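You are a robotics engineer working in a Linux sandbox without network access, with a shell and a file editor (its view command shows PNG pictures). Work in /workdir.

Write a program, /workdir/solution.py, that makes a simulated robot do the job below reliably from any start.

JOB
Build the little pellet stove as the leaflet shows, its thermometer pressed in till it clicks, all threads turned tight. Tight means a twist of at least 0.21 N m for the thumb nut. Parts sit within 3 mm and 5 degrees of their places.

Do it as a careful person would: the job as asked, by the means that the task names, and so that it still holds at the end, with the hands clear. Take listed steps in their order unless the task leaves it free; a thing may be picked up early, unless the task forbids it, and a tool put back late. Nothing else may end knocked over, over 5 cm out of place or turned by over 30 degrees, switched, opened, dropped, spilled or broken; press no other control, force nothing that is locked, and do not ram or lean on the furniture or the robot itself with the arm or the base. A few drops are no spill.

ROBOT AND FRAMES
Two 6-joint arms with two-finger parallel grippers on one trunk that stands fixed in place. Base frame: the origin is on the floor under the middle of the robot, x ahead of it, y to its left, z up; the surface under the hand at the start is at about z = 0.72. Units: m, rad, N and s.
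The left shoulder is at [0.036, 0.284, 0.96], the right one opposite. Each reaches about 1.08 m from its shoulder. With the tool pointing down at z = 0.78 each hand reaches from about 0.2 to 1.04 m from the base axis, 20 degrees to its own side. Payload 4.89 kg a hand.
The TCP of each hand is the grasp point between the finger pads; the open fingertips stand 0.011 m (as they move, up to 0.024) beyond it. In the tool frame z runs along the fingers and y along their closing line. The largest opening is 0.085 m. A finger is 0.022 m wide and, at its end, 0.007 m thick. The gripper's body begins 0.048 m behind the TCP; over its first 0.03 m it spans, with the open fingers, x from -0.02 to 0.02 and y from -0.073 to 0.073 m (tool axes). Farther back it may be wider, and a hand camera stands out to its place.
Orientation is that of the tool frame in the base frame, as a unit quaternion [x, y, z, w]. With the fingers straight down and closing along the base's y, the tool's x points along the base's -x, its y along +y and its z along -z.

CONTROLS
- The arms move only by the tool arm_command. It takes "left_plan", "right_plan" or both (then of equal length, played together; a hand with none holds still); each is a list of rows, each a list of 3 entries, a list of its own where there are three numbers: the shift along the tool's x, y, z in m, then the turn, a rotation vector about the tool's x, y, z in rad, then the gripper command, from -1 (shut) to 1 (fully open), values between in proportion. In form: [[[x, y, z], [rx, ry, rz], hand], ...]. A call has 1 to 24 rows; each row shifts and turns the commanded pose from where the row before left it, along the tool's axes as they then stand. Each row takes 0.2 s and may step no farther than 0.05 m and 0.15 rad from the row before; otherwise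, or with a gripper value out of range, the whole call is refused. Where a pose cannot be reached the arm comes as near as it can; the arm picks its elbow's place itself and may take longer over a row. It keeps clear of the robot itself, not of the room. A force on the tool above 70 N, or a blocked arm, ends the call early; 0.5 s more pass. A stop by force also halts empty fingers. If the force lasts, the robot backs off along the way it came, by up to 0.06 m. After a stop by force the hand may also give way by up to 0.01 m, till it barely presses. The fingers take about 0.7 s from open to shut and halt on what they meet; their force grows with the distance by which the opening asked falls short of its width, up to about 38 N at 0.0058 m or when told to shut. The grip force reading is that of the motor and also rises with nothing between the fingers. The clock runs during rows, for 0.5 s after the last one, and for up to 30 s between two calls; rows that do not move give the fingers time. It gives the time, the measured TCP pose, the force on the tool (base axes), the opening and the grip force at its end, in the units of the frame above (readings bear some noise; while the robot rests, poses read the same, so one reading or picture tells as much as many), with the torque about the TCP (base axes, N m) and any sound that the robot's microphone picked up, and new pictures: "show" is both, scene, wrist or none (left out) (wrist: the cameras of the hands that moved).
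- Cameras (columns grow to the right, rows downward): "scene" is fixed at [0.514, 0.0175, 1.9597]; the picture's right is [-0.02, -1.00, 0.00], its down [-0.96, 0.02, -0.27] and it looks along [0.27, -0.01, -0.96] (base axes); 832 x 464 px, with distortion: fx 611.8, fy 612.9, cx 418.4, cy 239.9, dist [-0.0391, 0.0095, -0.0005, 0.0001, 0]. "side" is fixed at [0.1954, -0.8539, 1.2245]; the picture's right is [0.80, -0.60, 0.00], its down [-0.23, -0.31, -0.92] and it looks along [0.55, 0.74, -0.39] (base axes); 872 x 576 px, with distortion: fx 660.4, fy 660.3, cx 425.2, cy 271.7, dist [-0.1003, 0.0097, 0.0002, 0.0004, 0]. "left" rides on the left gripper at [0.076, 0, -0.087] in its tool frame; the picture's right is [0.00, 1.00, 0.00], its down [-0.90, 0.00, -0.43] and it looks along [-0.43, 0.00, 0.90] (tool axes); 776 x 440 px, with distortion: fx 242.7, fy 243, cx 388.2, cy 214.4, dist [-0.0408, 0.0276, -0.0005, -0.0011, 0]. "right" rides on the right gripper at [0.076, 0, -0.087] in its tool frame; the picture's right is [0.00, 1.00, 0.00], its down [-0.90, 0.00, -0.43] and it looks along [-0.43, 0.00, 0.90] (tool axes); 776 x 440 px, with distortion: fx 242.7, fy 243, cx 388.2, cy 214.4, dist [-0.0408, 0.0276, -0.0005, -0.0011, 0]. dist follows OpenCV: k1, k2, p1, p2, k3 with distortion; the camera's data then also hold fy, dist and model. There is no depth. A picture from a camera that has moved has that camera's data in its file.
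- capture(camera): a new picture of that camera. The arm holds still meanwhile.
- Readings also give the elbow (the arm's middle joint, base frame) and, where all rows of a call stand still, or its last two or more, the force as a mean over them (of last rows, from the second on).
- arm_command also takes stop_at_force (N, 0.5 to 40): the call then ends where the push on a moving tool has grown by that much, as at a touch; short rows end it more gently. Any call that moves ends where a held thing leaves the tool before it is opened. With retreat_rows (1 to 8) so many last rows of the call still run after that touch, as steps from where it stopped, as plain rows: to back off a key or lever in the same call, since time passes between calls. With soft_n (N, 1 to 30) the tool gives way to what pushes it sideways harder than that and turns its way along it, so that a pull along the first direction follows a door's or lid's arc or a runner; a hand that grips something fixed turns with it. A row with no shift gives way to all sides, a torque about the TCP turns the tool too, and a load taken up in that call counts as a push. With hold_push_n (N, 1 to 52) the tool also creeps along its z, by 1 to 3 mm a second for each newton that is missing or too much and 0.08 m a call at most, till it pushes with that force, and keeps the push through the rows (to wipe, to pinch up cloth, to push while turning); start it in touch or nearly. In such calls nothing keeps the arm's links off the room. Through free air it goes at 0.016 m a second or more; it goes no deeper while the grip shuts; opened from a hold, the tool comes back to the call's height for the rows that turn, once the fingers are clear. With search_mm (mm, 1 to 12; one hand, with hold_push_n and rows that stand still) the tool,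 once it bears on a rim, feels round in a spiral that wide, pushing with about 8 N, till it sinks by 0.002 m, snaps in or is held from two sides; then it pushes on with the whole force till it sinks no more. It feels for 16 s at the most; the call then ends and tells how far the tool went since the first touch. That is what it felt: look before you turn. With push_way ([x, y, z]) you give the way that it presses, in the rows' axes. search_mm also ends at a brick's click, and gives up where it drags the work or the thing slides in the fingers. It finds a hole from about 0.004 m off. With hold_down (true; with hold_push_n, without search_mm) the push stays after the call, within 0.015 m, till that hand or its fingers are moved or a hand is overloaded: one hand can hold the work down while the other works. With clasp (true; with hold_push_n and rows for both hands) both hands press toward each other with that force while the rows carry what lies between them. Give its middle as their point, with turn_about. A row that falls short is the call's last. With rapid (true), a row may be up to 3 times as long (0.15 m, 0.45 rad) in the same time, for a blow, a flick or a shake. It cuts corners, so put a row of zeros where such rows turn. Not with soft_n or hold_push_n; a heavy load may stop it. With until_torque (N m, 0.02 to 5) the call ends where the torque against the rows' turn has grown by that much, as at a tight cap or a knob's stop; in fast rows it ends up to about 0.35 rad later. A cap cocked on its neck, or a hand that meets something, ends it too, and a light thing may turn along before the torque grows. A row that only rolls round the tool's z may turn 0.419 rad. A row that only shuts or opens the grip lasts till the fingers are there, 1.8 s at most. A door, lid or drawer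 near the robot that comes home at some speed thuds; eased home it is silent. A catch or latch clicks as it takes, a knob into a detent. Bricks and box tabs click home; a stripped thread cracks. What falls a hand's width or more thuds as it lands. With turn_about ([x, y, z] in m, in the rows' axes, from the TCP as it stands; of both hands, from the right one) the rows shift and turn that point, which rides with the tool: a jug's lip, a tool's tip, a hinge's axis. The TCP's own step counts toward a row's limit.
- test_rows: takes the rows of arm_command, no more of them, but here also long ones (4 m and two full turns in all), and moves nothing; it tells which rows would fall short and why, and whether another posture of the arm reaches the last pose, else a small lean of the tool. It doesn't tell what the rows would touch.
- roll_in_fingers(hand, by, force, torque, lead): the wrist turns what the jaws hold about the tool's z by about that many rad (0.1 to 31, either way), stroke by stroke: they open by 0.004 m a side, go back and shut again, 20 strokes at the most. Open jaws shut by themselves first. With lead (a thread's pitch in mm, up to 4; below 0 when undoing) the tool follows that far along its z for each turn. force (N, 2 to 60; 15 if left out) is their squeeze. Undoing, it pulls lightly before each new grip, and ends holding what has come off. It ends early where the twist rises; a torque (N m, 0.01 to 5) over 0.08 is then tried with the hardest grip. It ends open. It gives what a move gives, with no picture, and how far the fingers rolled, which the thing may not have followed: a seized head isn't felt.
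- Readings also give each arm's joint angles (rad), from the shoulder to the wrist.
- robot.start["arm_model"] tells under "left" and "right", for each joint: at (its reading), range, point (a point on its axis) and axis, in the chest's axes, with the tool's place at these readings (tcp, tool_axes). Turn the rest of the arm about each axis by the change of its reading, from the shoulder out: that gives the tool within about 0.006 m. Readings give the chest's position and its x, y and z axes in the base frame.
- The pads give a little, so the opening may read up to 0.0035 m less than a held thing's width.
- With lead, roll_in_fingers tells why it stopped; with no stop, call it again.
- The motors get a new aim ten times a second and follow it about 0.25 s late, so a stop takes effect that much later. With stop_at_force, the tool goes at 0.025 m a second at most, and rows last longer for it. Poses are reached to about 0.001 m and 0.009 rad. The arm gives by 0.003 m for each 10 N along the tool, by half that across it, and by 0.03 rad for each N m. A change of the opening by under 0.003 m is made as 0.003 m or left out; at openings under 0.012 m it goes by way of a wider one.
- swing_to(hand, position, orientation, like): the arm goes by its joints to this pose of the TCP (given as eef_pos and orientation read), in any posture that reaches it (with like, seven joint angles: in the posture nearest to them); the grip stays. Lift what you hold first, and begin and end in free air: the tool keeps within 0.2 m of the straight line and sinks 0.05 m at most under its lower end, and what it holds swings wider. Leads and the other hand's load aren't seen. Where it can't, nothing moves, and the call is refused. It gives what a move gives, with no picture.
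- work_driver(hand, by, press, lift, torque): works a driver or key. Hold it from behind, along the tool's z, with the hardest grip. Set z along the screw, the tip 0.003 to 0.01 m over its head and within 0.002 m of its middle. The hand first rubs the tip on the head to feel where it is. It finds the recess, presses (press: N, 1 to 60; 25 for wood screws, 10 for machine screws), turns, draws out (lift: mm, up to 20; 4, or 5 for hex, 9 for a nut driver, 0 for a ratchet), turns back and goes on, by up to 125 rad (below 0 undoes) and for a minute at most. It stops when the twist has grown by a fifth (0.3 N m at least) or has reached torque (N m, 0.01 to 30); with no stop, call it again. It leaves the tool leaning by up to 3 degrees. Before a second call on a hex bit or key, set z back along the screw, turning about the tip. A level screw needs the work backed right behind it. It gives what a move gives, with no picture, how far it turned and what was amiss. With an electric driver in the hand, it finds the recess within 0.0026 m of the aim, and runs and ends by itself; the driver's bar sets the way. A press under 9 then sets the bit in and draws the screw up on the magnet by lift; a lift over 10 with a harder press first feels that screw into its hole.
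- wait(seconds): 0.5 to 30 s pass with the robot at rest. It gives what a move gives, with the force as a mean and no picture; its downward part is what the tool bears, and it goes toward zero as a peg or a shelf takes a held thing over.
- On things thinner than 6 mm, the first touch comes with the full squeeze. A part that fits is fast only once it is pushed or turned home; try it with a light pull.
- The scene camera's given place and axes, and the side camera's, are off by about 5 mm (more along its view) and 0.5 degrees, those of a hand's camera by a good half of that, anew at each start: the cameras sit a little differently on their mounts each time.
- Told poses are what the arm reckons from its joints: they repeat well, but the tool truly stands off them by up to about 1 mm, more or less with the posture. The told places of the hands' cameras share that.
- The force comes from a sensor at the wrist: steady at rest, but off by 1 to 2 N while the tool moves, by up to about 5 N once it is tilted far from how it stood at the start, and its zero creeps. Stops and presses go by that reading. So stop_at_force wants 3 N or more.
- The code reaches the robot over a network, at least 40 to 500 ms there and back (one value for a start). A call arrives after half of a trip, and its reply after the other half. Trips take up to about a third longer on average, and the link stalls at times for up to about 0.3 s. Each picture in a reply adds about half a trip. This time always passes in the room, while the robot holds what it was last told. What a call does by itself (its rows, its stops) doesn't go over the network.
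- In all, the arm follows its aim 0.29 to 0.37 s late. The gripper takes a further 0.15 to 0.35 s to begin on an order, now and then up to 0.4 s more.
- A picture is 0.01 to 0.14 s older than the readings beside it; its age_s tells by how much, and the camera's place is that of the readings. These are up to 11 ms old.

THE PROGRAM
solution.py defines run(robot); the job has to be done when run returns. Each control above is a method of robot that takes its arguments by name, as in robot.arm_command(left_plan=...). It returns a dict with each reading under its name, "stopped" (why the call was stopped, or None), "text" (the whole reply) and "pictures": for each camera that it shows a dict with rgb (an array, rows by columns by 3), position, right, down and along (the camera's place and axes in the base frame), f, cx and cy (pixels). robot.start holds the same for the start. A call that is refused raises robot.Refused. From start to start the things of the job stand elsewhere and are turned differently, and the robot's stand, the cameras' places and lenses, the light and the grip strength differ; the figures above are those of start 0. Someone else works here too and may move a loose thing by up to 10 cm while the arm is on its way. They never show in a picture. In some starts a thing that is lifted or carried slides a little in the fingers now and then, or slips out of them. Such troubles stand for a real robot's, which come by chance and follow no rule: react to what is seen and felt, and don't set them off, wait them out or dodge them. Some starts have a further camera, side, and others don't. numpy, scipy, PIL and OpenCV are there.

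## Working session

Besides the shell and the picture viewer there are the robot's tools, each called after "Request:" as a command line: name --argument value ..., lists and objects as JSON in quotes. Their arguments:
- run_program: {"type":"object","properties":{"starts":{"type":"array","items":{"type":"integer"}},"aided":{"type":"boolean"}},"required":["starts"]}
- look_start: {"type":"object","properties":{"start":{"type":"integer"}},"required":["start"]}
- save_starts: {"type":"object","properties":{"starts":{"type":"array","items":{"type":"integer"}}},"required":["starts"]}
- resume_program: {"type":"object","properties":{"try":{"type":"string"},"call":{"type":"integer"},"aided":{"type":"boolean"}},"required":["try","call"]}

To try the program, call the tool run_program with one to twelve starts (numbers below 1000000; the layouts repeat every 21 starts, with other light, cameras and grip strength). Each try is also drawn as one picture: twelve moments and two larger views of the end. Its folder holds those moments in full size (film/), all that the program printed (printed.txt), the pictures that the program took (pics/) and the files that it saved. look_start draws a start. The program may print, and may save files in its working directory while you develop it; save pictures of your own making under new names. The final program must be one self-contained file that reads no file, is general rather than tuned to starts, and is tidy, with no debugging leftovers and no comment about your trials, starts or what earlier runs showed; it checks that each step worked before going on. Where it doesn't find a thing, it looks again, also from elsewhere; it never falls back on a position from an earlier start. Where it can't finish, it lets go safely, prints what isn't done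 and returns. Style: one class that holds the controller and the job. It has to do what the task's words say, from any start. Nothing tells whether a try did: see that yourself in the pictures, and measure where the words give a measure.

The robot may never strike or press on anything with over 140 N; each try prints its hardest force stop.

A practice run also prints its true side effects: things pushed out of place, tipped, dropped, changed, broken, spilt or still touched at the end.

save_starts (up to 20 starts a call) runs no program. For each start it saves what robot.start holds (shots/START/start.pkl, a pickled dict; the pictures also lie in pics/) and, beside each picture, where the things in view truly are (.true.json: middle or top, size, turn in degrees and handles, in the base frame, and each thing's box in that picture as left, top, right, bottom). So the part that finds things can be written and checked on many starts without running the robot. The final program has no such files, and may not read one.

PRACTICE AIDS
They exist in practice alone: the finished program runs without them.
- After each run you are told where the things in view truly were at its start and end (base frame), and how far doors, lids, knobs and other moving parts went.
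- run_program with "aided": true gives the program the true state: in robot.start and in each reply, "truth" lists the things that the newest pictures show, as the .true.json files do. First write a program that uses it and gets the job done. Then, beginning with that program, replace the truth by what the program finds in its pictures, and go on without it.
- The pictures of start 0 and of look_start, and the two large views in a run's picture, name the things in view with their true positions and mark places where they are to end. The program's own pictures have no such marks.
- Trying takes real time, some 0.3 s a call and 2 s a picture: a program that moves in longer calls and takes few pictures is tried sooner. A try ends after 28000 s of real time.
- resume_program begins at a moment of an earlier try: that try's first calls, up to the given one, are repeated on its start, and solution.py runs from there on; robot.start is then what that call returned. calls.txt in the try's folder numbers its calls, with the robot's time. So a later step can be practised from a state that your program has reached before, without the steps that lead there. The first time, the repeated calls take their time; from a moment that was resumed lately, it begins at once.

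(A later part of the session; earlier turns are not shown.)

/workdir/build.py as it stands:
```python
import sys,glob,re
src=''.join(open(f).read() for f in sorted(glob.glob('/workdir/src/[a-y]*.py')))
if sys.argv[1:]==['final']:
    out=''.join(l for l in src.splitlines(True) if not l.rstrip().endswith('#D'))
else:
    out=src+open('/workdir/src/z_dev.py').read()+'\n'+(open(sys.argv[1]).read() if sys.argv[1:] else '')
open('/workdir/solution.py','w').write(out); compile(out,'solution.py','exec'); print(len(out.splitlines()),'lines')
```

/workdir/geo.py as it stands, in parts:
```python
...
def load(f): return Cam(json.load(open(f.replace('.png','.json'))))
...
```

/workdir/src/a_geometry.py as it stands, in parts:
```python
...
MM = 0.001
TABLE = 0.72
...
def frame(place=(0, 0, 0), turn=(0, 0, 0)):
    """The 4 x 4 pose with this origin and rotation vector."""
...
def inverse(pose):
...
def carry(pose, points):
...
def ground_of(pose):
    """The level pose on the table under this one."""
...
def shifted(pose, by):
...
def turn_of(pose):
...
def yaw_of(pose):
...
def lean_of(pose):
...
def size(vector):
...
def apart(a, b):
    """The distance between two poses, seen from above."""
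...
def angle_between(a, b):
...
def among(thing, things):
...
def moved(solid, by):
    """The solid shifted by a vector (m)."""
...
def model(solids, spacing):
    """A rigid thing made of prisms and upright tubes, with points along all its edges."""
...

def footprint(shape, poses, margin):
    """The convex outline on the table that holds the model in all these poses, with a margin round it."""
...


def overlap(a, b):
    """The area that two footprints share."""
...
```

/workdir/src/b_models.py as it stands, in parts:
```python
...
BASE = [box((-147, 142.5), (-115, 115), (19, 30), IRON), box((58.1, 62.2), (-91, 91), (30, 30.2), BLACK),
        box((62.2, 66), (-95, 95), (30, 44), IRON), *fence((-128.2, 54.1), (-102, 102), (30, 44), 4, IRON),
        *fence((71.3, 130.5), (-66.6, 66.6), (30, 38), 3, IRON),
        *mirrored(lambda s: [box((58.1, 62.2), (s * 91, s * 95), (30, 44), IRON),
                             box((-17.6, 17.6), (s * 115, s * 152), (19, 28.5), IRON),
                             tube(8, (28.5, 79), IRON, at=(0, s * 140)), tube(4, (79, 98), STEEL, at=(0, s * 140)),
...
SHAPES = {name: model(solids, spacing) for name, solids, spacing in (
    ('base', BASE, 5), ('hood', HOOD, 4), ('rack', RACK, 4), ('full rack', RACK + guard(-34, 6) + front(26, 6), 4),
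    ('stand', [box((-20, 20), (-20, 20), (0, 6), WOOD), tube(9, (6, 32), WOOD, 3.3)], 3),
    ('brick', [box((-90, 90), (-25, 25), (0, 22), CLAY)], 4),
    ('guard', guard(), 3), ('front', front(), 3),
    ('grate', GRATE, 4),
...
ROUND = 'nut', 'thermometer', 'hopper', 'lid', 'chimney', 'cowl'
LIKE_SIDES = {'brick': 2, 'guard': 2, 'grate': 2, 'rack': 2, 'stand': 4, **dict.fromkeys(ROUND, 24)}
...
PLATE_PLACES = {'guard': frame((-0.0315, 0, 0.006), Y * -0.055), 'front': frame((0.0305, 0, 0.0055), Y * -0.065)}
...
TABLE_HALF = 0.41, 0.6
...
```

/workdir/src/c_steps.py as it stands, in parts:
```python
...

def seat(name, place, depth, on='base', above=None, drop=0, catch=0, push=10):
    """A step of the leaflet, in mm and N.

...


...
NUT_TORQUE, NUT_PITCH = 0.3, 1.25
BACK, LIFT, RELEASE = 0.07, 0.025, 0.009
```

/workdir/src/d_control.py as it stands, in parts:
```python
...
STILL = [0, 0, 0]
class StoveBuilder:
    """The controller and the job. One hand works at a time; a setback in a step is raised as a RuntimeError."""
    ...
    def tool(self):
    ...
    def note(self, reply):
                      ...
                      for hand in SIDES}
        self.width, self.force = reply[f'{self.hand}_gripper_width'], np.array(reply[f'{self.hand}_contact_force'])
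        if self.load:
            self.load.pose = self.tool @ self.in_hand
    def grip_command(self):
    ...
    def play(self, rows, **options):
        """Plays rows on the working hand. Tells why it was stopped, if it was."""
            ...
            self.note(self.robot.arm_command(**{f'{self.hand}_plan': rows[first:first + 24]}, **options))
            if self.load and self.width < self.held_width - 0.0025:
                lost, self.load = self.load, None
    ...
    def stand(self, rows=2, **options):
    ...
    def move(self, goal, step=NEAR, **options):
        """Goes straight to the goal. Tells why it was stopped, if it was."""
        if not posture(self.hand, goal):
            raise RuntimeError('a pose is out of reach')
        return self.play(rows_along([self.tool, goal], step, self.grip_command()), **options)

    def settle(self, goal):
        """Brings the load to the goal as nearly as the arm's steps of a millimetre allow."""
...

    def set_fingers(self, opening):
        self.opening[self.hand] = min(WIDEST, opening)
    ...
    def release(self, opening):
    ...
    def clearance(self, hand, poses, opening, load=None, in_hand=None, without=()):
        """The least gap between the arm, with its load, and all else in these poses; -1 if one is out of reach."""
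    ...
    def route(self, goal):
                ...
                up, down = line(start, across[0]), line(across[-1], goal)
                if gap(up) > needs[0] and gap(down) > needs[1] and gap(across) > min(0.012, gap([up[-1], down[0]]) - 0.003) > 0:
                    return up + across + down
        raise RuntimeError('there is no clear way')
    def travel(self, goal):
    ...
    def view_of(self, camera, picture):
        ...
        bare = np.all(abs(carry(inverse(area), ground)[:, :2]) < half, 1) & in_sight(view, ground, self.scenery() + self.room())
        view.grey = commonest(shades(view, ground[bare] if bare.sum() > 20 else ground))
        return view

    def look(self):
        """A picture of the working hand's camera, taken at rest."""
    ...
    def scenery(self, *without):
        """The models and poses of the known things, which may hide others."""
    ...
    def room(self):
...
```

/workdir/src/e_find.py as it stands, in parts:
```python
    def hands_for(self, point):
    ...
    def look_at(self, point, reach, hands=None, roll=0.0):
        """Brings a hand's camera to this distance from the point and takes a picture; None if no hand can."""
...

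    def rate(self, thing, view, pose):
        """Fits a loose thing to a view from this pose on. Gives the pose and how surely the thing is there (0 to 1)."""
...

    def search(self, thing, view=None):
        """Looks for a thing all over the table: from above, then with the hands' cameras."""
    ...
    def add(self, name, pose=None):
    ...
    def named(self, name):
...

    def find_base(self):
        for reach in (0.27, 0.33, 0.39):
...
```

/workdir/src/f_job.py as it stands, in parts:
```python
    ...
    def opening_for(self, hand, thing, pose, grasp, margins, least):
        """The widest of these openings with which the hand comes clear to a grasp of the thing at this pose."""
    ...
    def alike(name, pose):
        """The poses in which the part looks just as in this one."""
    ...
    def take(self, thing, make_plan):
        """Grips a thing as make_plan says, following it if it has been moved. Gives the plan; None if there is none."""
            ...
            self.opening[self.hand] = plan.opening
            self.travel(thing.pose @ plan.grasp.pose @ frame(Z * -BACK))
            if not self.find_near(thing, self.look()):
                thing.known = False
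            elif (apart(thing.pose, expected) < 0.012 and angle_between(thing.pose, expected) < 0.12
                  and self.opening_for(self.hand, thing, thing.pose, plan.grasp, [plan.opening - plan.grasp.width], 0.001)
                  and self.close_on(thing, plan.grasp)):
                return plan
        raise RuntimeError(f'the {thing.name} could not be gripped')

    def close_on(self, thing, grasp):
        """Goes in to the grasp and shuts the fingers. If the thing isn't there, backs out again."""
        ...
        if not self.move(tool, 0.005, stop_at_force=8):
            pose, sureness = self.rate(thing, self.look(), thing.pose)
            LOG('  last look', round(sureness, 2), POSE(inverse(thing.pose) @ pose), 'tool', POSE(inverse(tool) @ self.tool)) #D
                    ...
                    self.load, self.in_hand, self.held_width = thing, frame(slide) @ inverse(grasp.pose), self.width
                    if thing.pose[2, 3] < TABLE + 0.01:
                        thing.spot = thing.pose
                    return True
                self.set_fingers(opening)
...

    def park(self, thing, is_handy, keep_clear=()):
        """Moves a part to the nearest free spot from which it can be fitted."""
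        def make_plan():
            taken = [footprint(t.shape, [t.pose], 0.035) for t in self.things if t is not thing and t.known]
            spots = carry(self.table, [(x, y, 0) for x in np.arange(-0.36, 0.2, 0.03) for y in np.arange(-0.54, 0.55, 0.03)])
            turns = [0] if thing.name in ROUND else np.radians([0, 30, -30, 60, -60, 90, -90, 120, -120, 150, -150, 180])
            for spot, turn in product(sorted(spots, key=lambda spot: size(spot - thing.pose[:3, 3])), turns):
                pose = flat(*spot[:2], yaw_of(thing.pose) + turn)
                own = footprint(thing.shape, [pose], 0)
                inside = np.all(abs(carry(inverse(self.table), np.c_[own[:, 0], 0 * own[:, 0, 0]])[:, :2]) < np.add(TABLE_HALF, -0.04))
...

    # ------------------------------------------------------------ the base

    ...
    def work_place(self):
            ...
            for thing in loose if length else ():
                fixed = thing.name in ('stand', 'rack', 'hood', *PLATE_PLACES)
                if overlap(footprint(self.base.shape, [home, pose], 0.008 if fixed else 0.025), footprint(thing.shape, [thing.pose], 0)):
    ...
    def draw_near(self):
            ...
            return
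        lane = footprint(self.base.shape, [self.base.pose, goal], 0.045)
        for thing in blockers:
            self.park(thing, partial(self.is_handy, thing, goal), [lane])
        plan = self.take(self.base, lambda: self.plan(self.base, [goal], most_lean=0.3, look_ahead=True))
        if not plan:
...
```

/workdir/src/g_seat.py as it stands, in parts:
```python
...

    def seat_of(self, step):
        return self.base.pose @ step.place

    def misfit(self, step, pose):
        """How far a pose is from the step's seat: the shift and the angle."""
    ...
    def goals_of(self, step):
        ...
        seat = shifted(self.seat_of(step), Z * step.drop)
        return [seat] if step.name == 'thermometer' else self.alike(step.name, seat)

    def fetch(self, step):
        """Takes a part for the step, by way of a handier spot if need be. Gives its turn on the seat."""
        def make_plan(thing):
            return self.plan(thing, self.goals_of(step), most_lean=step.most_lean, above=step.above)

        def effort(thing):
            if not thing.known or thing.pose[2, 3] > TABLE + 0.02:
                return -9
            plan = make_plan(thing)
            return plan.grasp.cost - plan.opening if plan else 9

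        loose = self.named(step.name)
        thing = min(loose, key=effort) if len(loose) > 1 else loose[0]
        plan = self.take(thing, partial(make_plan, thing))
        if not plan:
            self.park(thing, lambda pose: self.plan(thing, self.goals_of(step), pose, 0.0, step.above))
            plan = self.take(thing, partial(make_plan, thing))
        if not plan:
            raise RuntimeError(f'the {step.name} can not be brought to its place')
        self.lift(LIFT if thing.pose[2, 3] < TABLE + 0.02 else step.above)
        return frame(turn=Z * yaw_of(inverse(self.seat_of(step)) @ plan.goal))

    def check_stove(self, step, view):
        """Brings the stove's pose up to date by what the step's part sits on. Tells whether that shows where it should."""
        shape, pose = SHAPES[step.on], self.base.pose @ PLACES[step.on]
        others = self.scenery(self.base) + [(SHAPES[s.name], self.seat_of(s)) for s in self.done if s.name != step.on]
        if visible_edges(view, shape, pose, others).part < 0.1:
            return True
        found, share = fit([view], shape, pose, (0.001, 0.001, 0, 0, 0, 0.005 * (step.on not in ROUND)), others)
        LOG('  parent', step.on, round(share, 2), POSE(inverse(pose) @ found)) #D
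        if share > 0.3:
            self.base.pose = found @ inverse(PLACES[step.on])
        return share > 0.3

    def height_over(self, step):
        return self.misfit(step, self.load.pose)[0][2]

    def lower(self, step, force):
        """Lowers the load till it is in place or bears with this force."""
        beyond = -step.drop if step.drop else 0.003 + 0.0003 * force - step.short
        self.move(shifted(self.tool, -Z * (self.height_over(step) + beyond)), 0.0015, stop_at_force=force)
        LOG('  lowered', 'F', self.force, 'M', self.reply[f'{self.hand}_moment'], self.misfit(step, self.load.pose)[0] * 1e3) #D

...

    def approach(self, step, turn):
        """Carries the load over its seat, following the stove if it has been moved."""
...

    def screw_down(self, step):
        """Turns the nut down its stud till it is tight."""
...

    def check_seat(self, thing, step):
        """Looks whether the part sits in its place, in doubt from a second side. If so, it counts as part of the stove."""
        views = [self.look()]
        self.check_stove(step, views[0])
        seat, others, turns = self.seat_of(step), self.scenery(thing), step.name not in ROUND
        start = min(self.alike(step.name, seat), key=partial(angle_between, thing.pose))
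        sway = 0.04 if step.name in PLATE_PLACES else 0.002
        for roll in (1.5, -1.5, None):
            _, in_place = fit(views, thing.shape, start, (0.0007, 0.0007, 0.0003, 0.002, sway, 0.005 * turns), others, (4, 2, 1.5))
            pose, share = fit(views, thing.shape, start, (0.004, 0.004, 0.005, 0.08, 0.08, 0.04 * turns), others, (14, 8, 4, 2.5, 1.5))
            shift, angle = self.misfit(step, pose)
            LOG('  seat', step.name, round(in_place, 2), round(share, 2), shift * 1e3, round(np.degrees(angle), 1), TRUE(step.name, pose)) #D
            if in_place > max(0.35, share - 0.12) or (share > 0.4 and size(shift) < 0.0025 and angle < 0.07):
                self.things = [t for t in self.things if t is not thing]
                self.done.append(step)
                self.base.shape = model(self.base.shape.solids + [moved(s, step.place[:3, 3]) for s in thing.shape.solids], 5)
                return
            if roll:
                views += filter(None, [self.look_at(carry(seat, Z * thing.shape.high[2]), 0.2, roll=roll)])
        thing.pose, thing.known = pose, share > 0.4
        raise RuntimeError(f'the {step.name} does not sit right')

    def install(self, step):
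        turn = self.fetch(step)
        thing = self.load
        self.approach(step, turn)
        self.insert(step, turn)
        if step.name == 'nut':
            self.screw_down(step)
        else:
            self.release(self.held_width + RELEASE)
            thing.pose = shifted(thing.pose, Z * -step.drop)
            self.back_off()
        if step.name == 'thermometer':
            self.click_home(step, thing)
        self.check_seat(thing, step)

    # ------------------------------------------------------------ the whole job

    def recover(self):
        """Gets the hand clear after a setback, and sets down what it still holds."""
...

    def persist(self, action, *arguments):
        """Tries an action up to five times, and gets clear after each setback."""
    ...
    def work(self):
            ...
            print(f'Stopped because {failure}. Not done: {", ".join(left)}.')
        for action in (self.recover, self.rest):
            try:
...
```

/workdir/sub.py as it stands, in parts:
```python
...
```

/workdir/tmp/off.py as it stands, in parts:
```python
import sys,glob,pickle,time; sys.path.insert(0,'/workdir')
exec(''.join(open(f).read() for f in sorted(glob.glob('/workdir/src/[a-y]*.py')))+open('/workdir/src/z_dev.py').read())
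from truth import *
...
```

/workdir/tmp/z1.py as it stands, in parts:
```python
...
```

View /workdir/tmp/a.png

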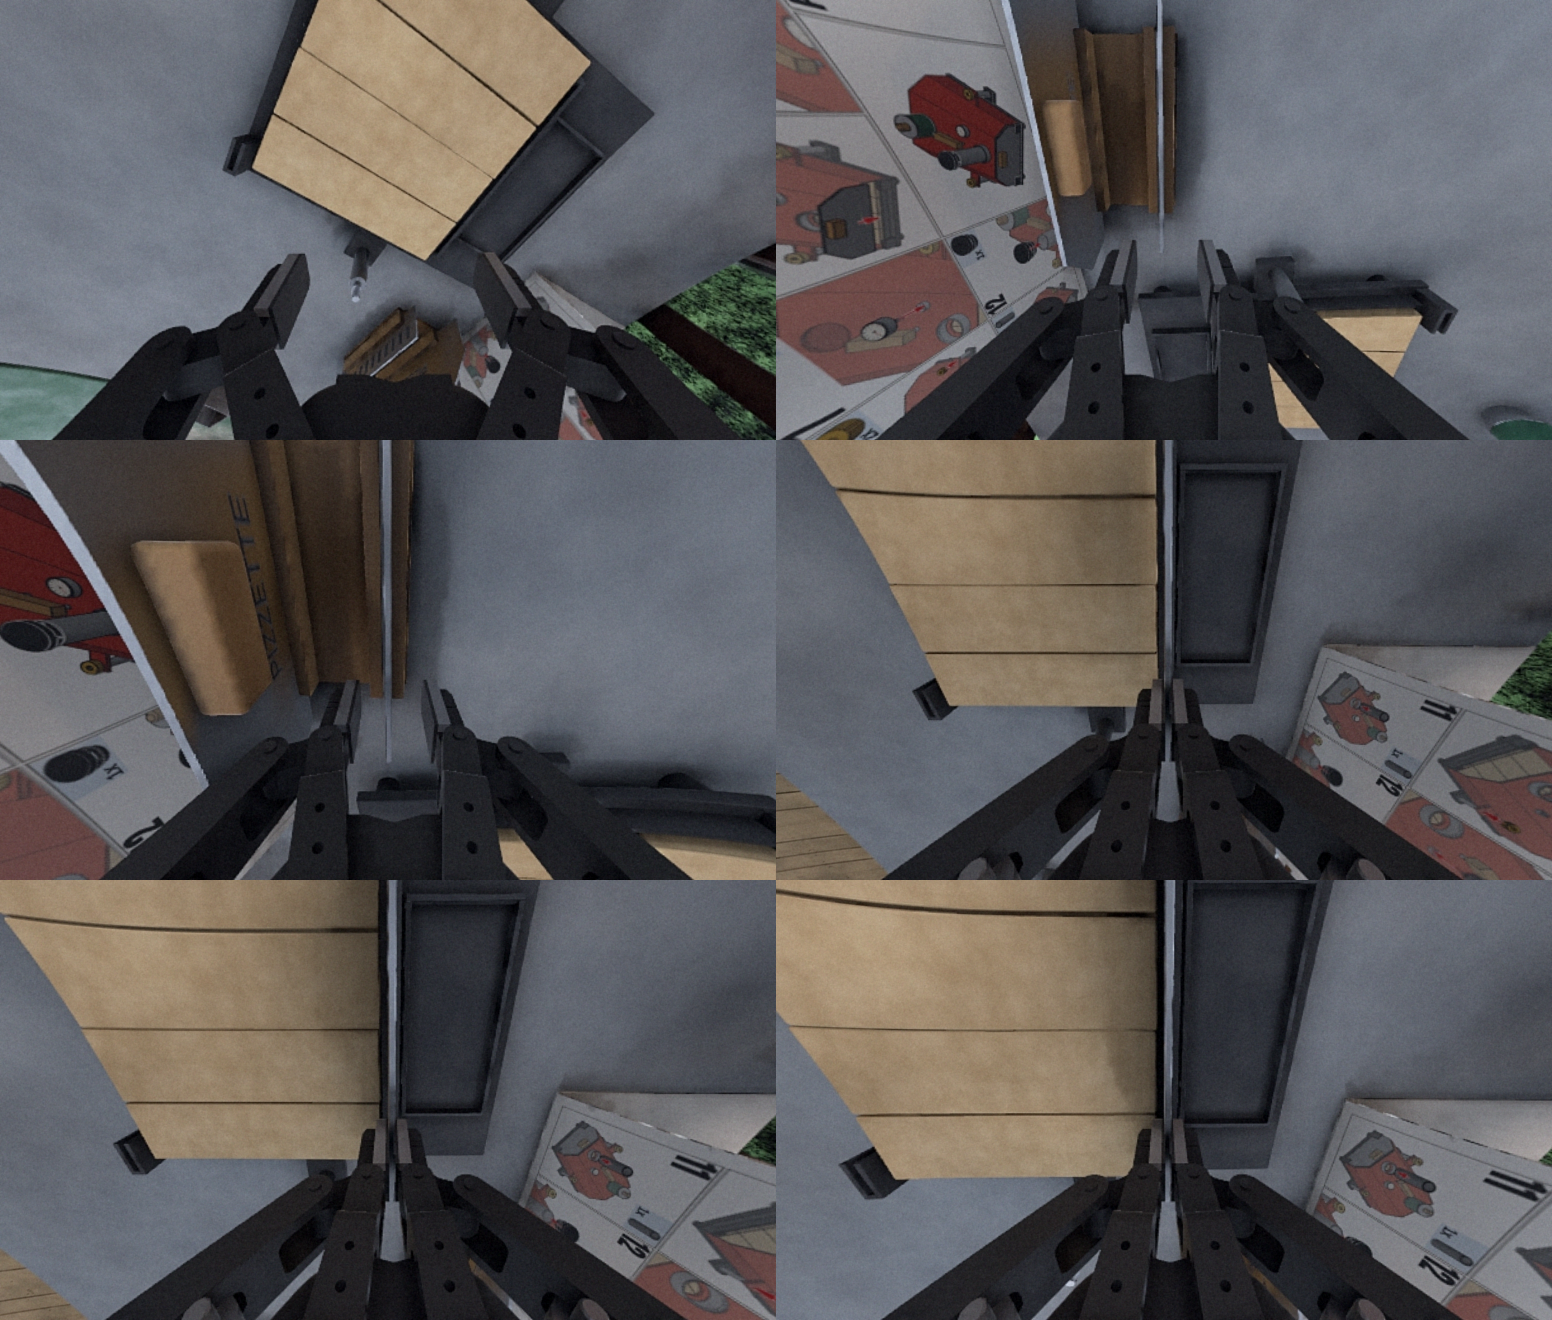

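```bash
cd /workdir; ./py - <<'E'
from sub import *
# ---- steps
cut('c_steps','def seat(','BACK, LIFT','''def seat(name, place, depth, on='base', above=None, narrows=None, drop=0, catch=0, push=10, snug=(0, 0, 0)):
    """A step of the leaflet, in mm and N.

    The part has its place on the base, goes in so deep into what it sits on, and is past all rims below the height
    narrows. It is let go short of its place where the fingers have no room (drop), or where it meets a thread or a clip
    (catch). It takes this push at most. Some parts are set snug against one side, and a plate leans on that side.
    """
    return Record(name=name, place=frame(np.array(place) * MM), depth=depth * MM, on=on, push=push, snug=np.array(snug),
                  above=(above or depth + 25) * MM, narrows=(narrows or depth - 3) * MM, drop=drop * MM,
                  short=(drop + catch) * MM, lean=frame(turn=0.03 * np.cross(Z, snug) * (name in PLATE_PLACES)),
                  most_lean=0.0 if name == 'nut' else 9.0)


STEPS = [seat('brick', (-37.05, 76.2, 30), 14, drop=3, snug=Y), seat('brick', (-37.05, -76.2, 30), 14, drop=3, snug=-Y),
         seat('brick', (-37.05, 25.5, 30), 22, drop=11, snug=Y), seat('brick', (-37.05, -25, 30), 22, drop=11),
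         seat('guard', (60.15, 0, 30), 14, snug=-X), seat('grate', (100.9, 0, 30), 8),
         seat('hood', (0.3, 0, 30), 26, above=85, narrows=12),
         *(seat('nut', (0, y, 85), 13, 'hood', catch=7.5) for y in (140, -140)),
         seat('thermometer', (-29, -46, 114.5), 22.5, 'hood', catch=7.5, push=18),
         seat('front', (-141.2, 0, 30), 26, snug=-X),
         seat('hopper', (101, 0, 118), 12, 'hood'), seat('lid', (101, 0, 167.3), 8, 'hopper'),
         seat('chimney', (-91, 0, 130), 14.5, 'hood', push=25), seat('cowl', (-91, 0, 218), 12, 'chimney')]
STOW_THERMOMETER = seat('thermometer', (0, 0, 7), 25, 'stand')
PLACES = {'base': np.eye(4), 'stand': np.eye(4), **{step.name: step.place for step in STEPS}}
NUT_TORQUE, NUT_PITCH = 0.3, 1.25
''')
# ---- control
sub('d_control',"""        self.width, self.force = reply[f'{self.hand}_gripper_width'], np.array(reply[f'{self.hand}_contact_force'])
""","""        self.width = reply[f'{self.hand}_gripper_width']
        self.force, self.moment = (np.array(reply[f'{self.hand}_{name}']) for name in ('contact_force', 'moment'))
""")
sub('d_control',"if self.load and self.width < self.held_width - 0.0025:","if self.load and (self.width < self.held_width - 0.0025 or 'left the tool' in self.reply['text']):")
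sub('d_control',"""        if not posture(self.hand, goal):
            raise RuntimeError('a pose is out of reach')
""","")
cut('d_control',"    def settle(self, goal):","    def set_fingers",'''    def nudge(self, *shifts, turn=STILL):
        """Makes these small steps (base axes), and then stands still for a steady reading."""
        rows = [[(shift @ self.tool[:3, :3]).tolist(), list(turn), self.grip_command()] for shift in shifts]
        self.play(rows + [[STILL, STILL, self.grip_command()]] * 3)

    def settle(self, goal):
        """Brings the load to the goal as nearly as the arm's steps of a millimetre allow."""
        if self.move(goal @ inverse(self.in_hand), 0.005, stop_at_force=6):
            return
        for _ in range(2):
            shift = np.round((goal - self.load.pose)[:3, 3] / 0.00105) * MM * (1, 1, 0)
            turn = turn_of(inverse(self.tool) @ goal @ inverse(self.in_hand))
            turn *= abs(turn) > 0.006
            if shift.any() or turn.any():
                self.nudge(shift, turn=turn.tolist())
        LOG('    miss', POSE(inverse(goal) @ self.load.pose)) #D

''')
sub('d_control',"""                if gap(up) > needs[0] and gap(down) > needs[1] and gap(across) > min(0.012, gap([up[-1], down[0]]) - 0.003) > 0:
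""","""                if gap(up) > needs[0] and gap(down) > needs[1] and all(
                        gap(half) > min(0.012, gap(half[:1]) - 0.003)
                        for half in (across[:len(across) // 2], across[:len(across) // 2 - 1:-1])):
""")
# ---- looking
sub('e_find',"""        view.grey = commonest(shades(view, ground[bare] if bare.sum() > 20 else ground))
""","""        view.grey = commonest(shades(view, ground[bare] if bare.sum() > 20 else ground))
        SNAP(self, camera, view) #D
""")
cut('e_find',"    def rate(self, thing, view, pose):","    def search(",'''    def look_across(self, tool):
        """A picture taken near this pose, with the hand rolled aside by about a right angle; none if there is no room."""
        for lift, turn in product((0.02, 0.06, 0.11), (1.4, 0.9)):
            poses = [drawn_in(self.hand, shifted(tool @ frame(turn=Z * turn * way), Z * lift)) for way in (1, -1)]
            poses = [pose for pose in poses if self.clearance(self.hand, [pose], self.opening[self.hand]) > 0.015]
            if poses:
                self.travel(min(poses, key=lambda pose: posture(self.hand, pose).strain))
                return [self.look()]
        return []

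    def rate(self, thing, views, pose):
        """Fits a loose thing to the views from this pose on. Gives the pose and how surely it is there (0 to 1)."""
        spins = thing.name in ROUND and lean_of(pose) < 0.3
        slack = 0.01, 0.01, 0.0003, 0, 0.05 * (thing.name in PLATE_PLACES), 0 if spins else 0.06
        others = self.scenery(thing)
        found, share = fit(views, thing.shape, pose, slack, others, (10, 5, 2.5, 1.5))
        shown = max(visible_edges(view, thing.shape, found, others).part for view in views)
        sureness = share * colour_match(views, thing.shape, found, others) * min(1.0, shown / 0.35)
        if thing.name == 'thermometer' and views[-1].mount is not self.mounts['scene']:
            found = read_needle(views[-1], found)
        return shifted(found, Z * (pose[2, 3] - found[2, 3])), sureness

    def is_vacant(self, thing, pose):
        """Whether no other known thing stands on the table where this one would."""
        own = footprint(thing.shape, [pose], 0)
        others = [footprint(t.shape, [t.pose], 0) for t in self.things
                  if t is not thing and t.known and on_table(t.shape, t.pose) and on_table(thing.shape, pose)]
        return all(overlap(own, other) < 0.3 * min(cv2.contourArea(own), cv2.contourArea(other)) for other in others)

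    def find(self, thing, view, area, half, rests=(np.eye(4),), swing=np.pi, guesses=(), enough=0.4):
        """Searches an area of the view for a thing, turned by swing at most. Tells whether it is surely enough there."""
        poses = list(guesses)
        for rest in rests:
            sides = LIKE_SIDES.get(thing.name, 1) if lean_of(rest) < 0.3 else 1
            steps = int(min(swing, np.pi / sides) / 0.07) if sides < 24 else 0
            proposed = propose(view, thing.shape, rest, np.arange(-steps, steps + 1) * 0.07, area, half)
            poses += islice((pose for pose in islice(proposed, 60) if self.is_vacant(thing, pose)), 3)
        if rests and swing == np.pi and thing.name in ('base', 'hood', 'full rack'):
            poses += [pose @ frame(turn=Z * np.pi) for pose in poses[:3]]
        rated = [self.rate(thing, [view], pose) for pose in poses]
        pose, sureness = max((r for r in rated if self.is_vacant(thing, r[0])), key=lambda r: r[1], default=(None, 0))
        LOG(f'  find {thing.name} {sureness:.2f} of', np.round([r[1] for r in rated], 2), POSE(pose), TRUE(thing.name, pose)) #D
        if sureness > enough:
            thing.pose, thing.known = pose, True
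        return sureness > enough

    def find_near(self, thing, view):
        """Finds a thing at or near its last place, and brings the places of its neighbours up to date."""
        area, last = ground_of(thing.pose), [thing.pose]
        rests = [inverse(area) @ thing.pose]
        found = (self.find(thing, view, area, (0, 0), (), guesses=last, enough=0.55)
                 or self.find(thing, view, area, (0.025, 0.025), rests, 0.15, enough=0.65)
                 or self.find(thing, view, area, (0.13, 0.13), rests, guesses=last))
        for other in self.things:
            if not among(other, (thing, self.base, self.load)) and other.known and apart(other.pose, area) < 0.2:
                pose, sureness = self.rate(other, [view], other.pose)
                other.pose = pose if sureness > 0.55 else other.pose
        return found

''')
cut('e_find',"    def find_base(self):",None,'''    def find_base(self, hands=None):
        for reach in (0.27, 0.33, 0.39):
            view = self.look_at(carry(self.base.pose, Z * self.base.shape.high[2] / 2), reach, hands)
            if view and self.find_near(self.base, view):
                return view
        raise RuntimeError('the base does not show where it should be')

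    def calibrate(self):
        """Finds how the hands' cameras truly sit, from pictures of the base with each hand turned to all sides."""
        base = self.base
        for hand in self.hands_for(base.pose[:3, 3])[::-1]:
            views = [self.look_at(carry(base.pose, Z * 0.03), reach, [hand], roll)
                     for reach, roll in ((0.2, 1.9), (0.3, 0.6), (0.2, -0.6), (0.27, -1.9))]
            views, mount, trials = [view for view in views if view], self.mounts[hand], []
            if len(views) < 3:
                continue
            for fix in (mount.fix, frame(Z * -0.007), frame(Z * 0.007), frame(Z * -0.013), frame(Z * 0.013)):
                mount.fix = fix
                trials.append((*fit(views, base.shape, base.pose, (0.01, 0.01, 0, 0, 0, 0.05), self.scenery(base),
                                    (14, 10, 6, 3, 2, 1.5, 1.5), calibrate=True), mount.fix))
                if trials[-1][1] > 0.62:
                    break
            base.pose, share, mount.fix = max(trials, key=lambda trial: trial[1])
            LOG('calibrated', hand, len(views), np.round([t[1] for t in trials], 2), POSE(mount.fix), POSE(base.pose)) #D
            if share < 0.45:
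                raise RuntimeError('the pictures of the base do not agree')

''')
sub('a_geometry','''def footprint(''','''def lowest(shape, pose):
    return carry(pose, shape.points)[:, 2].min()


def on_table(shape, pose):
    return lowest(shape, pose) - shape.low[2] * pose[2, 2] * (shape.low[2] > 0.01) < TABLE + 0.003


def footprint(''')
sub('a_geometry',"    return lowest(shape, pose) - shape.low[2] * pose[2, 2] * (shape.low[2] > 0.01) < TABLE + 0.003","    return min(lowest(shape, pose), pose[2, 3]) < TABLE + 0.003")
# ---- handling
sub('f_job',"""            self.travel(thing.pose @ plan.grasp.pose @ frame(Z * -BACK))
            if not self.find_near(thing, self.look()):
                thing.known = False
            elif (apart(thing.pose, expected) < 0.012 and angle_between(thing.pose, expected) < 0.12
                  and self.opening_for(self.hand, thing, thing.pose, plan.grasp, [plan.opening - plan.grasp.width], 0.001)
                  and self.close_on(thing, plan.grasp)):
                return plan
""","""            ready = thing.pose @ plan.grasp.pose @ frame(Z * -BACK)
            views = self.look_across(ready) if thing.name in ('guard', 'nut') else []
            self.travel(ready)
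            views.append(self.look())
            if not self.find_near(thing, views[-1]):
                thing.known = False
            elif apart(thing.pose, expected) < 0.012 and angle_between(thing.pose, expected) < 0.12:
                thing.pose = self.rate(thing, views, thing.pose)[0]
                LOG('  aimed', len(views), POSE(thing.pose), TRUE(thing.name, thing.pose)) #D
                if (self.opening_for(self.hand, thing, thing.pose, plan.grasp, [plan.opening - plan.grasp.width], 0.001)
                        and self.close_on(thing, plan.grasp)):
                    return plan
""")
sub('f_job',"self.rate(thing, self.look(), thing.pose)","self.rate(thing, [self.look()], thing.pose)")
sub('f_job',"""                    if thing.pose[2, 3] < TABLE + 0.01:
                        thing.spot = thing.pose
""","")
cut('f_job',"    def park(self","    # ------------------------------------------------------------ the base",'''    def free_spots(self, thing, keep_clear=()):
        """Upright poses for a part on the bare table, the roomy and near ones first."""
        spots = carry(self.table, [(x, y, 0) for x in np.arange(-0.36, 0.2, 0.02) for y in np.arange(-0.56, 0.57, 0.02)])
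        spots = sorted(spots, key=lambda spot: size(spot - thing.pose[:3, 3]))
        turns = [0] if thing.name in ROUND else np.radians([0, 30, -30, 60, -60, 90, -90, 120, -120, 150, -150, 180])
        for margin, turned in product((0.035, 0.018), [[frame(turn=Z * (yaw_of(thing.pose) + turn)) for turn in turns]]):
            taken = [footprint(t.shape, [t.pose], margin) for t in self.things if t is not thing and t.known]
            taken += [footprint(shape, poses, margin + 0.01) for shape, poses in keep_clear]
            outlines = [footprint(thing.shape, [pose], 0) for pose in turned]
            for spot, (pose, outline) in product(spots, zip(turned, outlines)):
                own = outline + spot[:2].astype(np.float32)
                corners = carry(inverse(self.table), np.insert(own[:, 0], 2, TABLE, 1))[:, :2]
                if np.all(abs(corners) < np.subtract(TABLE_HALF, margin)) and not any(overlap(own, other) for other in taken):
                    yield shifted(pose, spot)

    def park(self, thing, is_handy, keep_clear=()):
        """Moves a part to the nearest free spot from which it can be fitted. The thermometer goes into its stand."""
        if thing.name == 'thermometer':
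            return self.stow(thing)
        plans = (self.plan(thing, self.alike(thing.name, pose)) for pose in self.free_spots(thing, keep_clear) if is_handy(pose))
        plan = self.take(thing, lambda: next(filter(None, plans), None))
        if not plan:
            raise RuntimeError(f'the {thing.name} is out of reach')
        LOG('park', thing.name, POSE(plan.goal)) #D
        self.lift()
        self.put_down(plan.goal)

''')
sub('f_job',"""        plans = (self.plan(thing, self.alike(thing.name, pose)) for pose in self.free_spots(thing, keep_clear) if is_handy(pose))
        plan = self.take(thing, lambda: next(filter(None, plans), None))
""","""
        def make_plan():
            spots = filter(is_handy, self.free_spots(thing, keep_clear))
            return next(filter(None, (self.plan(thing, self.alike(thing.name, pose)) for pose in islice(spots, 40))), None)

        plan = self.take(thing, make_plan)
""")
sub('f_job',"""        for margin, turned in product((0.035, 0.018), [[frame(turn=Z * (yaw_of(thing.pose) + turn)) for turn in turns]]):
""","""        turned = [frame(turn=Z * (yaw_of(thing.pose) + turn)) for turn in turns]
        outlines = [footprint(thing.shape, [pose], 0) for pose in turned]
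        for margin in (0.035, 0.018):
""")
sub('f_job',"""            outlines = [footprint(thing.shape, [pose], 0) for pose in turned]
            for spot,""","""            for spot,""")
sub('f_job',"""        lane = footprint(self.base.shape, [self.base.pose, goal], 0.045)
        for thing in blockers:
            self.park(thing, partial(self.is_handy, thing, goal), [lane])
""","""        for thing in blockers:
            self.park(thing, partial(self.is_handy, thing, goal), [(self.base.shape, [self.base.pose, goal])])
""")
sub('f_job',"fixed = thing.name in ('stand', 'rack', 'hood', *PLATE_PLACES)","fixed = thing.name in ('stand', 'rack', 'hood') or not on_table(thing.shape, thing.pose)")
# ---- seats
cut('g_seat',"    def seat_of(self, step):","    def misfit",'''    def host_of(self, name):
        """The thing that the named part is a piece of."""
        return self.named(name)[0] if name == 'stand' else self.base

    def seat_of(self, step):
        return self.host_of(step.on).pose @ step.place

''')
sub('g_seat',"return [seat] if step.name == 'thermometer' else self.alike(step.name, seat)","return [seat] if (step.name, step.on) == ('thermometer', 'hood') else self.alike(step.name, seat)")
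cut('g_seat',"    def fetch(self, step):","    def height_over",'''    def fetch(self, step):
        """Takes a part for the step, by way of a handier spot if need be, and notes how it is to be turned on the seat."""
        def make_plan(thing):
            return self.plan(thing, self.goals_of(step), most_lean=step.most_lean, above=step.above)

        def effort(thing):
            if not thing.known or not on_table(thing.shape, thing.pose):
                return -9
            plan = make_plan(thing)
            return plan.grasp.cost - plan.opening if plan else 9

        loose = self.named(step.name)
        thing = min(loose, key=effort) if len(loose) > 1 else loose[0]
        if step.name in ('hood', 'front') and thing.known and (plan := make_plan(thing)):
            self.measure(step.on, [self.find_base([plan.hand])])
        plan = self.take(thing, partial(make_plan, thing))
        if not plan and step is not STOW_THERMOMETER:
            self.park(thing, lambda pose: self.plan(thing, self.goals_of(step), pose, 0.0, step.above))
            plan = self.take(thing, partial(make_plan, thing))
        if not plan:
            raise RuntimeError(f'the {step.name} can not be brought to its place')
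        self.turn = step.lean @ frame(turn=Z * yaw_of(inverse(self.seat_of(step)) @ plan.goal))
        self.lift(LIFT if on_table(thing.shape, thing.pose) else step.above)

    def measure(self, name, views):
        """Refines the pose of what a part is to sit on, if enough of that shows."""
        host, shape = self.host_of(name), SHAPES[name]
        pose = host.pose @ PLACES[name]
        others = self.scenery(host) + [(SHAPES[s.name], self.seat_of(s)) for s in self.done if s.name != name]
        if max(visible_edges(view, shape, pose, others).part for view in views) > 0.1:
            found, share = fit(views, shape, pose, (0.001, 0.001, 0, 0, 0, 0.005 * (name not in ROUND)), others)
            LOG('  parent', name, round(share, 2), POSE(inverse(pose) @ found)) #D
            if share > 0.35:
                host.pose = found @ inverse(PLACES[name])

    def over_seat(self, step, height):
        return self.seat_of(step) @ frame(Z * height) @ self.turn

''')
cut('g_seat',"    def approach(self, step, turn):","    def screw_down",'''    def approach(self, step):
        """Carries the load over its seat, and follows the seat if that has been moved."""
        host = self.host_of(step.on)
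        for _ in range(3):
            expected = host.pose
            self.travel(self.over_seat(step, step.above) @ inverse(self.in_hand))
            view = self.look()
            self.check_hold(view)
            if step.name in ('hood', 'front'):
                return
            pose, sureness = self.rate(host, [view], host.pose)
            LOG('  host', round(sureness, 2), POSE(inverse(expected) @ pose)) #D
            if sureness < 0.2 or apart(pose, expected) > 0.003:
                self.find_near(host, view)
            self.measure(step.on, [view])
            if apart(host.pose, expected) < 0.005:
                return
        raise RuntimeError(f'the {host.name} does not stay in its place')

    def probe(self, step):
        """Steps the load down past the rims. Where it touches, it tries a little aside, away from the touch at first."""
        self.stand(3)
        force, moment, offset = self.force, self.moment, np.zeros(3)
        untried = [np.array((x, y, 0)) * MM for x, y in product(range(-3, 4), repeat=2) if 0 < x * x + y * y < 10]
        shifts = [-Z * MM]
        while untried:
            self.nudge(*shifts)
            lever = np.cross(Z, self.moment - moment)
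            LOG('    probe', offset[:2] * 1e3, round(self.height_over(step) * 1e3, 1), (self.force - force).round(1), (self.moment - moment).round(2)) #D
            if self.force[2] - force[2] > 1.2 or size(lever) > 0.07:
                untried.sort(key=lambda place: size(place) + 0.5 * (place - offset) @ lever / max(size(lever), 0.07))
                shifts, offset = [2 * Z * MM, 0 * Z, untried[0] - offset, 0 * Z, -2 * Z * MM], untried.pop(0)
            elif self.height_over(step) > step.narrows:
                shifts = [-Z * MM]
            else:
                return

    def set_snug(self, step):
        """Shifts the load, which hangs just over its seat, to one side till it touches there."""
        way = self.seat_of(step)[:3, :3] @ step.snug
        self.move(shifted(self.tool, Z * (step.drop + 0.0025 - self.height_over(step))), 0.0015, stop_at_force=4)
        self.stand(3)
        force = self.force
        for _ in range(4):
            self.nudge(way * MM)
            LOG('    snug', self.misfit(step, self.load.pose)[0] * 1e3, (self.force - force).round(1)) #D
            if (force - self.force) @ way > 0.8:
                return

    def insert(self, step):
        """Brings the load to its seat by sight and into it by feel."""
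        for _ in range(3):
            self.move(self.over_seat(step, step.depth + 0.008) @ inverse(self.in_hand), 0.005, stop_at_force=6)
            view = self.look()
            self.check_hold(view)
            self.measure(step.on, [view])
            self.settle(self.over_seat(step, step.depth + 0.003))
            if step.name not in ROUND:
                self.probe(step)
            if step.snug.any() and self.height_over(step) < step.narrows:
                self.set_snug(step)
            for force in (4, step.push):
                self.lower(step, force)
                if abs(self.height_over(step) - step.depth) < 0.003:
                    self.push_down(step.push, search_mm=3)
                    LOG('  searched', 'F', self.force, self.misfit(step, self.load.pose)[0] * 1e3) #D
                if self.height_over(step) < step.short + 0.002:
                    break
            self.check_hold(self.look())
            shift, angle = self.misfit(step, self.load.pose)
            LOG('  before release', shift * 1e3, round(np.degrees(angle), 1)) #D
            if size(shift[:2]) < 0.005 and shift[2] < step.short + 0.0025 and angle < 0.07:
                return
            self.move(shifted(self.tool, Z * (step.depth + 0.008 - shift[2])), 0.003)
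        raise RuntimeError(f'the {step.name} does not go into its place')

''')
cut('g_seat',"    def check_seat(self","    def persist",'''    def check_seat(self, thing, step):
        """Looks from two sides whether the part sits in its place. From then on it counts as a piece of the stove."""
        views = [self.look(), *self.look_across(self.tool)]
        self.measure(step.on, views)
        seat, others, turns = self.seat_of(step), self.scenery(thing), step.name not in ROUND
        start = min(self.alike(step.name, seat), key=partial(angle_between, thing.pose))
        sway = 0.04 if step.name in PLATE_PLACES else 0.002
        _, in_place = fit(views, thing.shape, start, (0.0007, 0.0007, 0.0003, 0.002, sway, 0.005 * turns), others, (4, 2, 1.5))
        pose, share = fit(views, thing.shape, start, (0.004, 0.004, 0.005, 0.08, 0.08, 0.04 * turns), others, (14, 8, 4, 2.5, 1.5))
        shift, angle = self.misfit(step, pose)
        LOG('  seat', step.name, len(views), round(in_place, 2), round(share, 2), shift * 1e3, round(np.degrees(angle), 1), TRUE(step.name, pose)) #D
        if max(in_place, share) < 0.35 or (share > in_place + 0.1 and (size(shift[:2]) > 0.0035 or shift[2] > 0.003)):
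            thing.pose, thing.known = pose, share > 0.4
            raise RuntimeError(f'the {step.name} does not sit right')
        self.things = [t for t in self.things if t is not thing]
        self.done.append(step)
        self.base.shape = model(self.base.shape.solids + [moved(s, step.place[:3, 3]) for s in thing.shape.solids], 5)

    def bring(self, step):
        """Puts a part into the step's seat and lets go of it there; a nut is turned tight first. Gives the part."""
        if not self.load:
            self.fetch(step)
        thing = self.load
        self.approach(step)
        self.insert(step)
        if step.name == 'nut':
            self.screw_down(step)
        else:
            self.release(self.held_width + RELEASE)
            thing.pose = shifted(thing.pose, Z * -step.drop)
            self.back_off()
        return thing

    def stow(self, thermometer):
        self.bring(STOW_THERMOMETER)
        thermometer.pose = self.over_seat(STOW_THERMOMETER, 0.0)

    def install(self, step):
        thing = self.bring(step)
        if step.name == 'thermometer':
            self.click_home(step, thing)
        self.check_seat(thing, step)

    # ------------------------------------------------------------ the whole job

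    def recover(self, for_good=False):
        """Gets the hand clear after a setback. It sets down its load, unless that can't stand and the work goes on."""
        if self.load is self.base:
            self.release(self.held_width + 0.02)
            self.back_off()
        elif not self.load:
            self.set_fingers(max(self.width, self.opening[self.hand]))
        elif for_good or self.load.name not in ('thermometer', *PLATE_PLACES):
            self.lift()
            spots = (spot for spot in self.free_spots(self.load) if self.clearance(
                self.hand, [shifted(spot, Z * 0.01) @ inverse(self.in_hand)], self.width + 0.012, self.load, self.in_hand) > 0.002)
            self.put_down(next(spots, ground_of(self.load.pose)))

''')
sub('g_seat',"for action in (self.recover, self.rest):","for action in (partial(self.recover, for_good=True), self.rest):")
sub('g_seat',"self.reply[f'{self.hand}_moment']","self.moment")
open('src/z_dev.py','a').write('''def SNAP(b, camera, view):
    os.makedirs('snaps', exist_ok=True)
    cv2.imwrite(f'snaps/{DEV.calls:04d}.png', (view.image - 12).clip(0, 255).astype('u1')[..., ::-1])
    pickle.dump(dict(view={k: v for k, v in vars(view).items() if k not in ('image', 'hands')}, camera=camera, hand=b.hand, tools=b.tools, width=b.width, done=len(b.done), in_hand=b.in_hand,
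                     things=[(t.name, t.pose, t.known, t is b.load) for t in b.things], truth=DEV.truth, table=b.table), open(f'snaps/{DEV.calls:04d}.pkl', 'wb'))
''')
E
cat >> tmp/off.py <<'E'
def snap(run,n):
    d=pickle.load(open(f'/workdir/runs/{run}/snaps/{n:04d}.pkl','rb'))
    b=StoveBuilder(Record(start=pickle.load(open('/workdir/shots/0/start.pkl','rb'))))
    b.hand,b.tools,b.width,b.in_hand,b.table=d['hand'],d['tools'],d['width'],d['in_hand'],d['table']; b.done=STEPS[:d['done']]
    for name,pose,known,held in d['things']:
        t=b.add(name,pose); t.known=known
        if held: b.load=t
        if name=='base': b.base=t; t.shape=model(BASE + [moved(s, st.place[:3, 3]) for st in b.done for s in SHAPES[st.name].solids], 5)
    v=Record(**d['view']); v.image=cv2.imread(f'/workdir/runs/{run}/snaps/{n:04d}.png')[...,::-1].astype('f4')+12.5
    v.hands=[(gripper(round(min(WIDEST,b.width),3)),b.tools[h]) for h in ([b.hand] if d['camera'] in SIDES else SIDES)]
    b.mounts[d['camera']]=v.mount; DEV.truth=d['truth']
    return b,v
E
python3 build.py tmp/z1.py; cat > tmp/t.py <<'E'
from off import *
b=state('022_start86',66)
t=min(b.named('brick'),key=lambda t:abs(t.pose[1,3]-.029))
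goal,bl=b.work_place(); t0=time.time()
for k,p in enumerate(islice(b.free_spots(t,[(b.base.shape,[b.base.pose,goal])]),14)): print(POSE(p),b.is_handy(t,goal,p),bool(b.plan(t,b.alike('brick',p))),round(time.time()-t0,1))
E
./py tmp/t.py
```

```text
1626 linesTraceback (most recent call last):
  File "<stdin>", line 62, in <module>
  File "/workdir/sub.py", line 2, in sub
    p='/workdir/src/'+p+'.py'; s=open(p).read(); assert a in s,(p,a); open(p,'w').write(s.replace(a,b) if n==0 else s.replace(a,b,n))
                                                        ^^^^^^
AssertionError: ('/workdir/src/e_find.py', '        view.grey = commonest(shades(view, ground[bare] if bare.sum() > 20 else ground))\n')
Traceback (most recent call last):
  File "/workdir/tmp/t.py", line 5, in <module>
    for k,p in enumerate(islice(b.free_spots(t,[(b.base.shape,[b.base.pose,goal])]),14)): print(POSE(p),b.is_handy(t,goal,p),bool(b.plan(t,b.alike('brick',p))),round(time.time()-t0,1))
                                ^^^^^^^^^^^^
AttributeError: 'StoveBuilder' object has no attribute 'free_spots'
```

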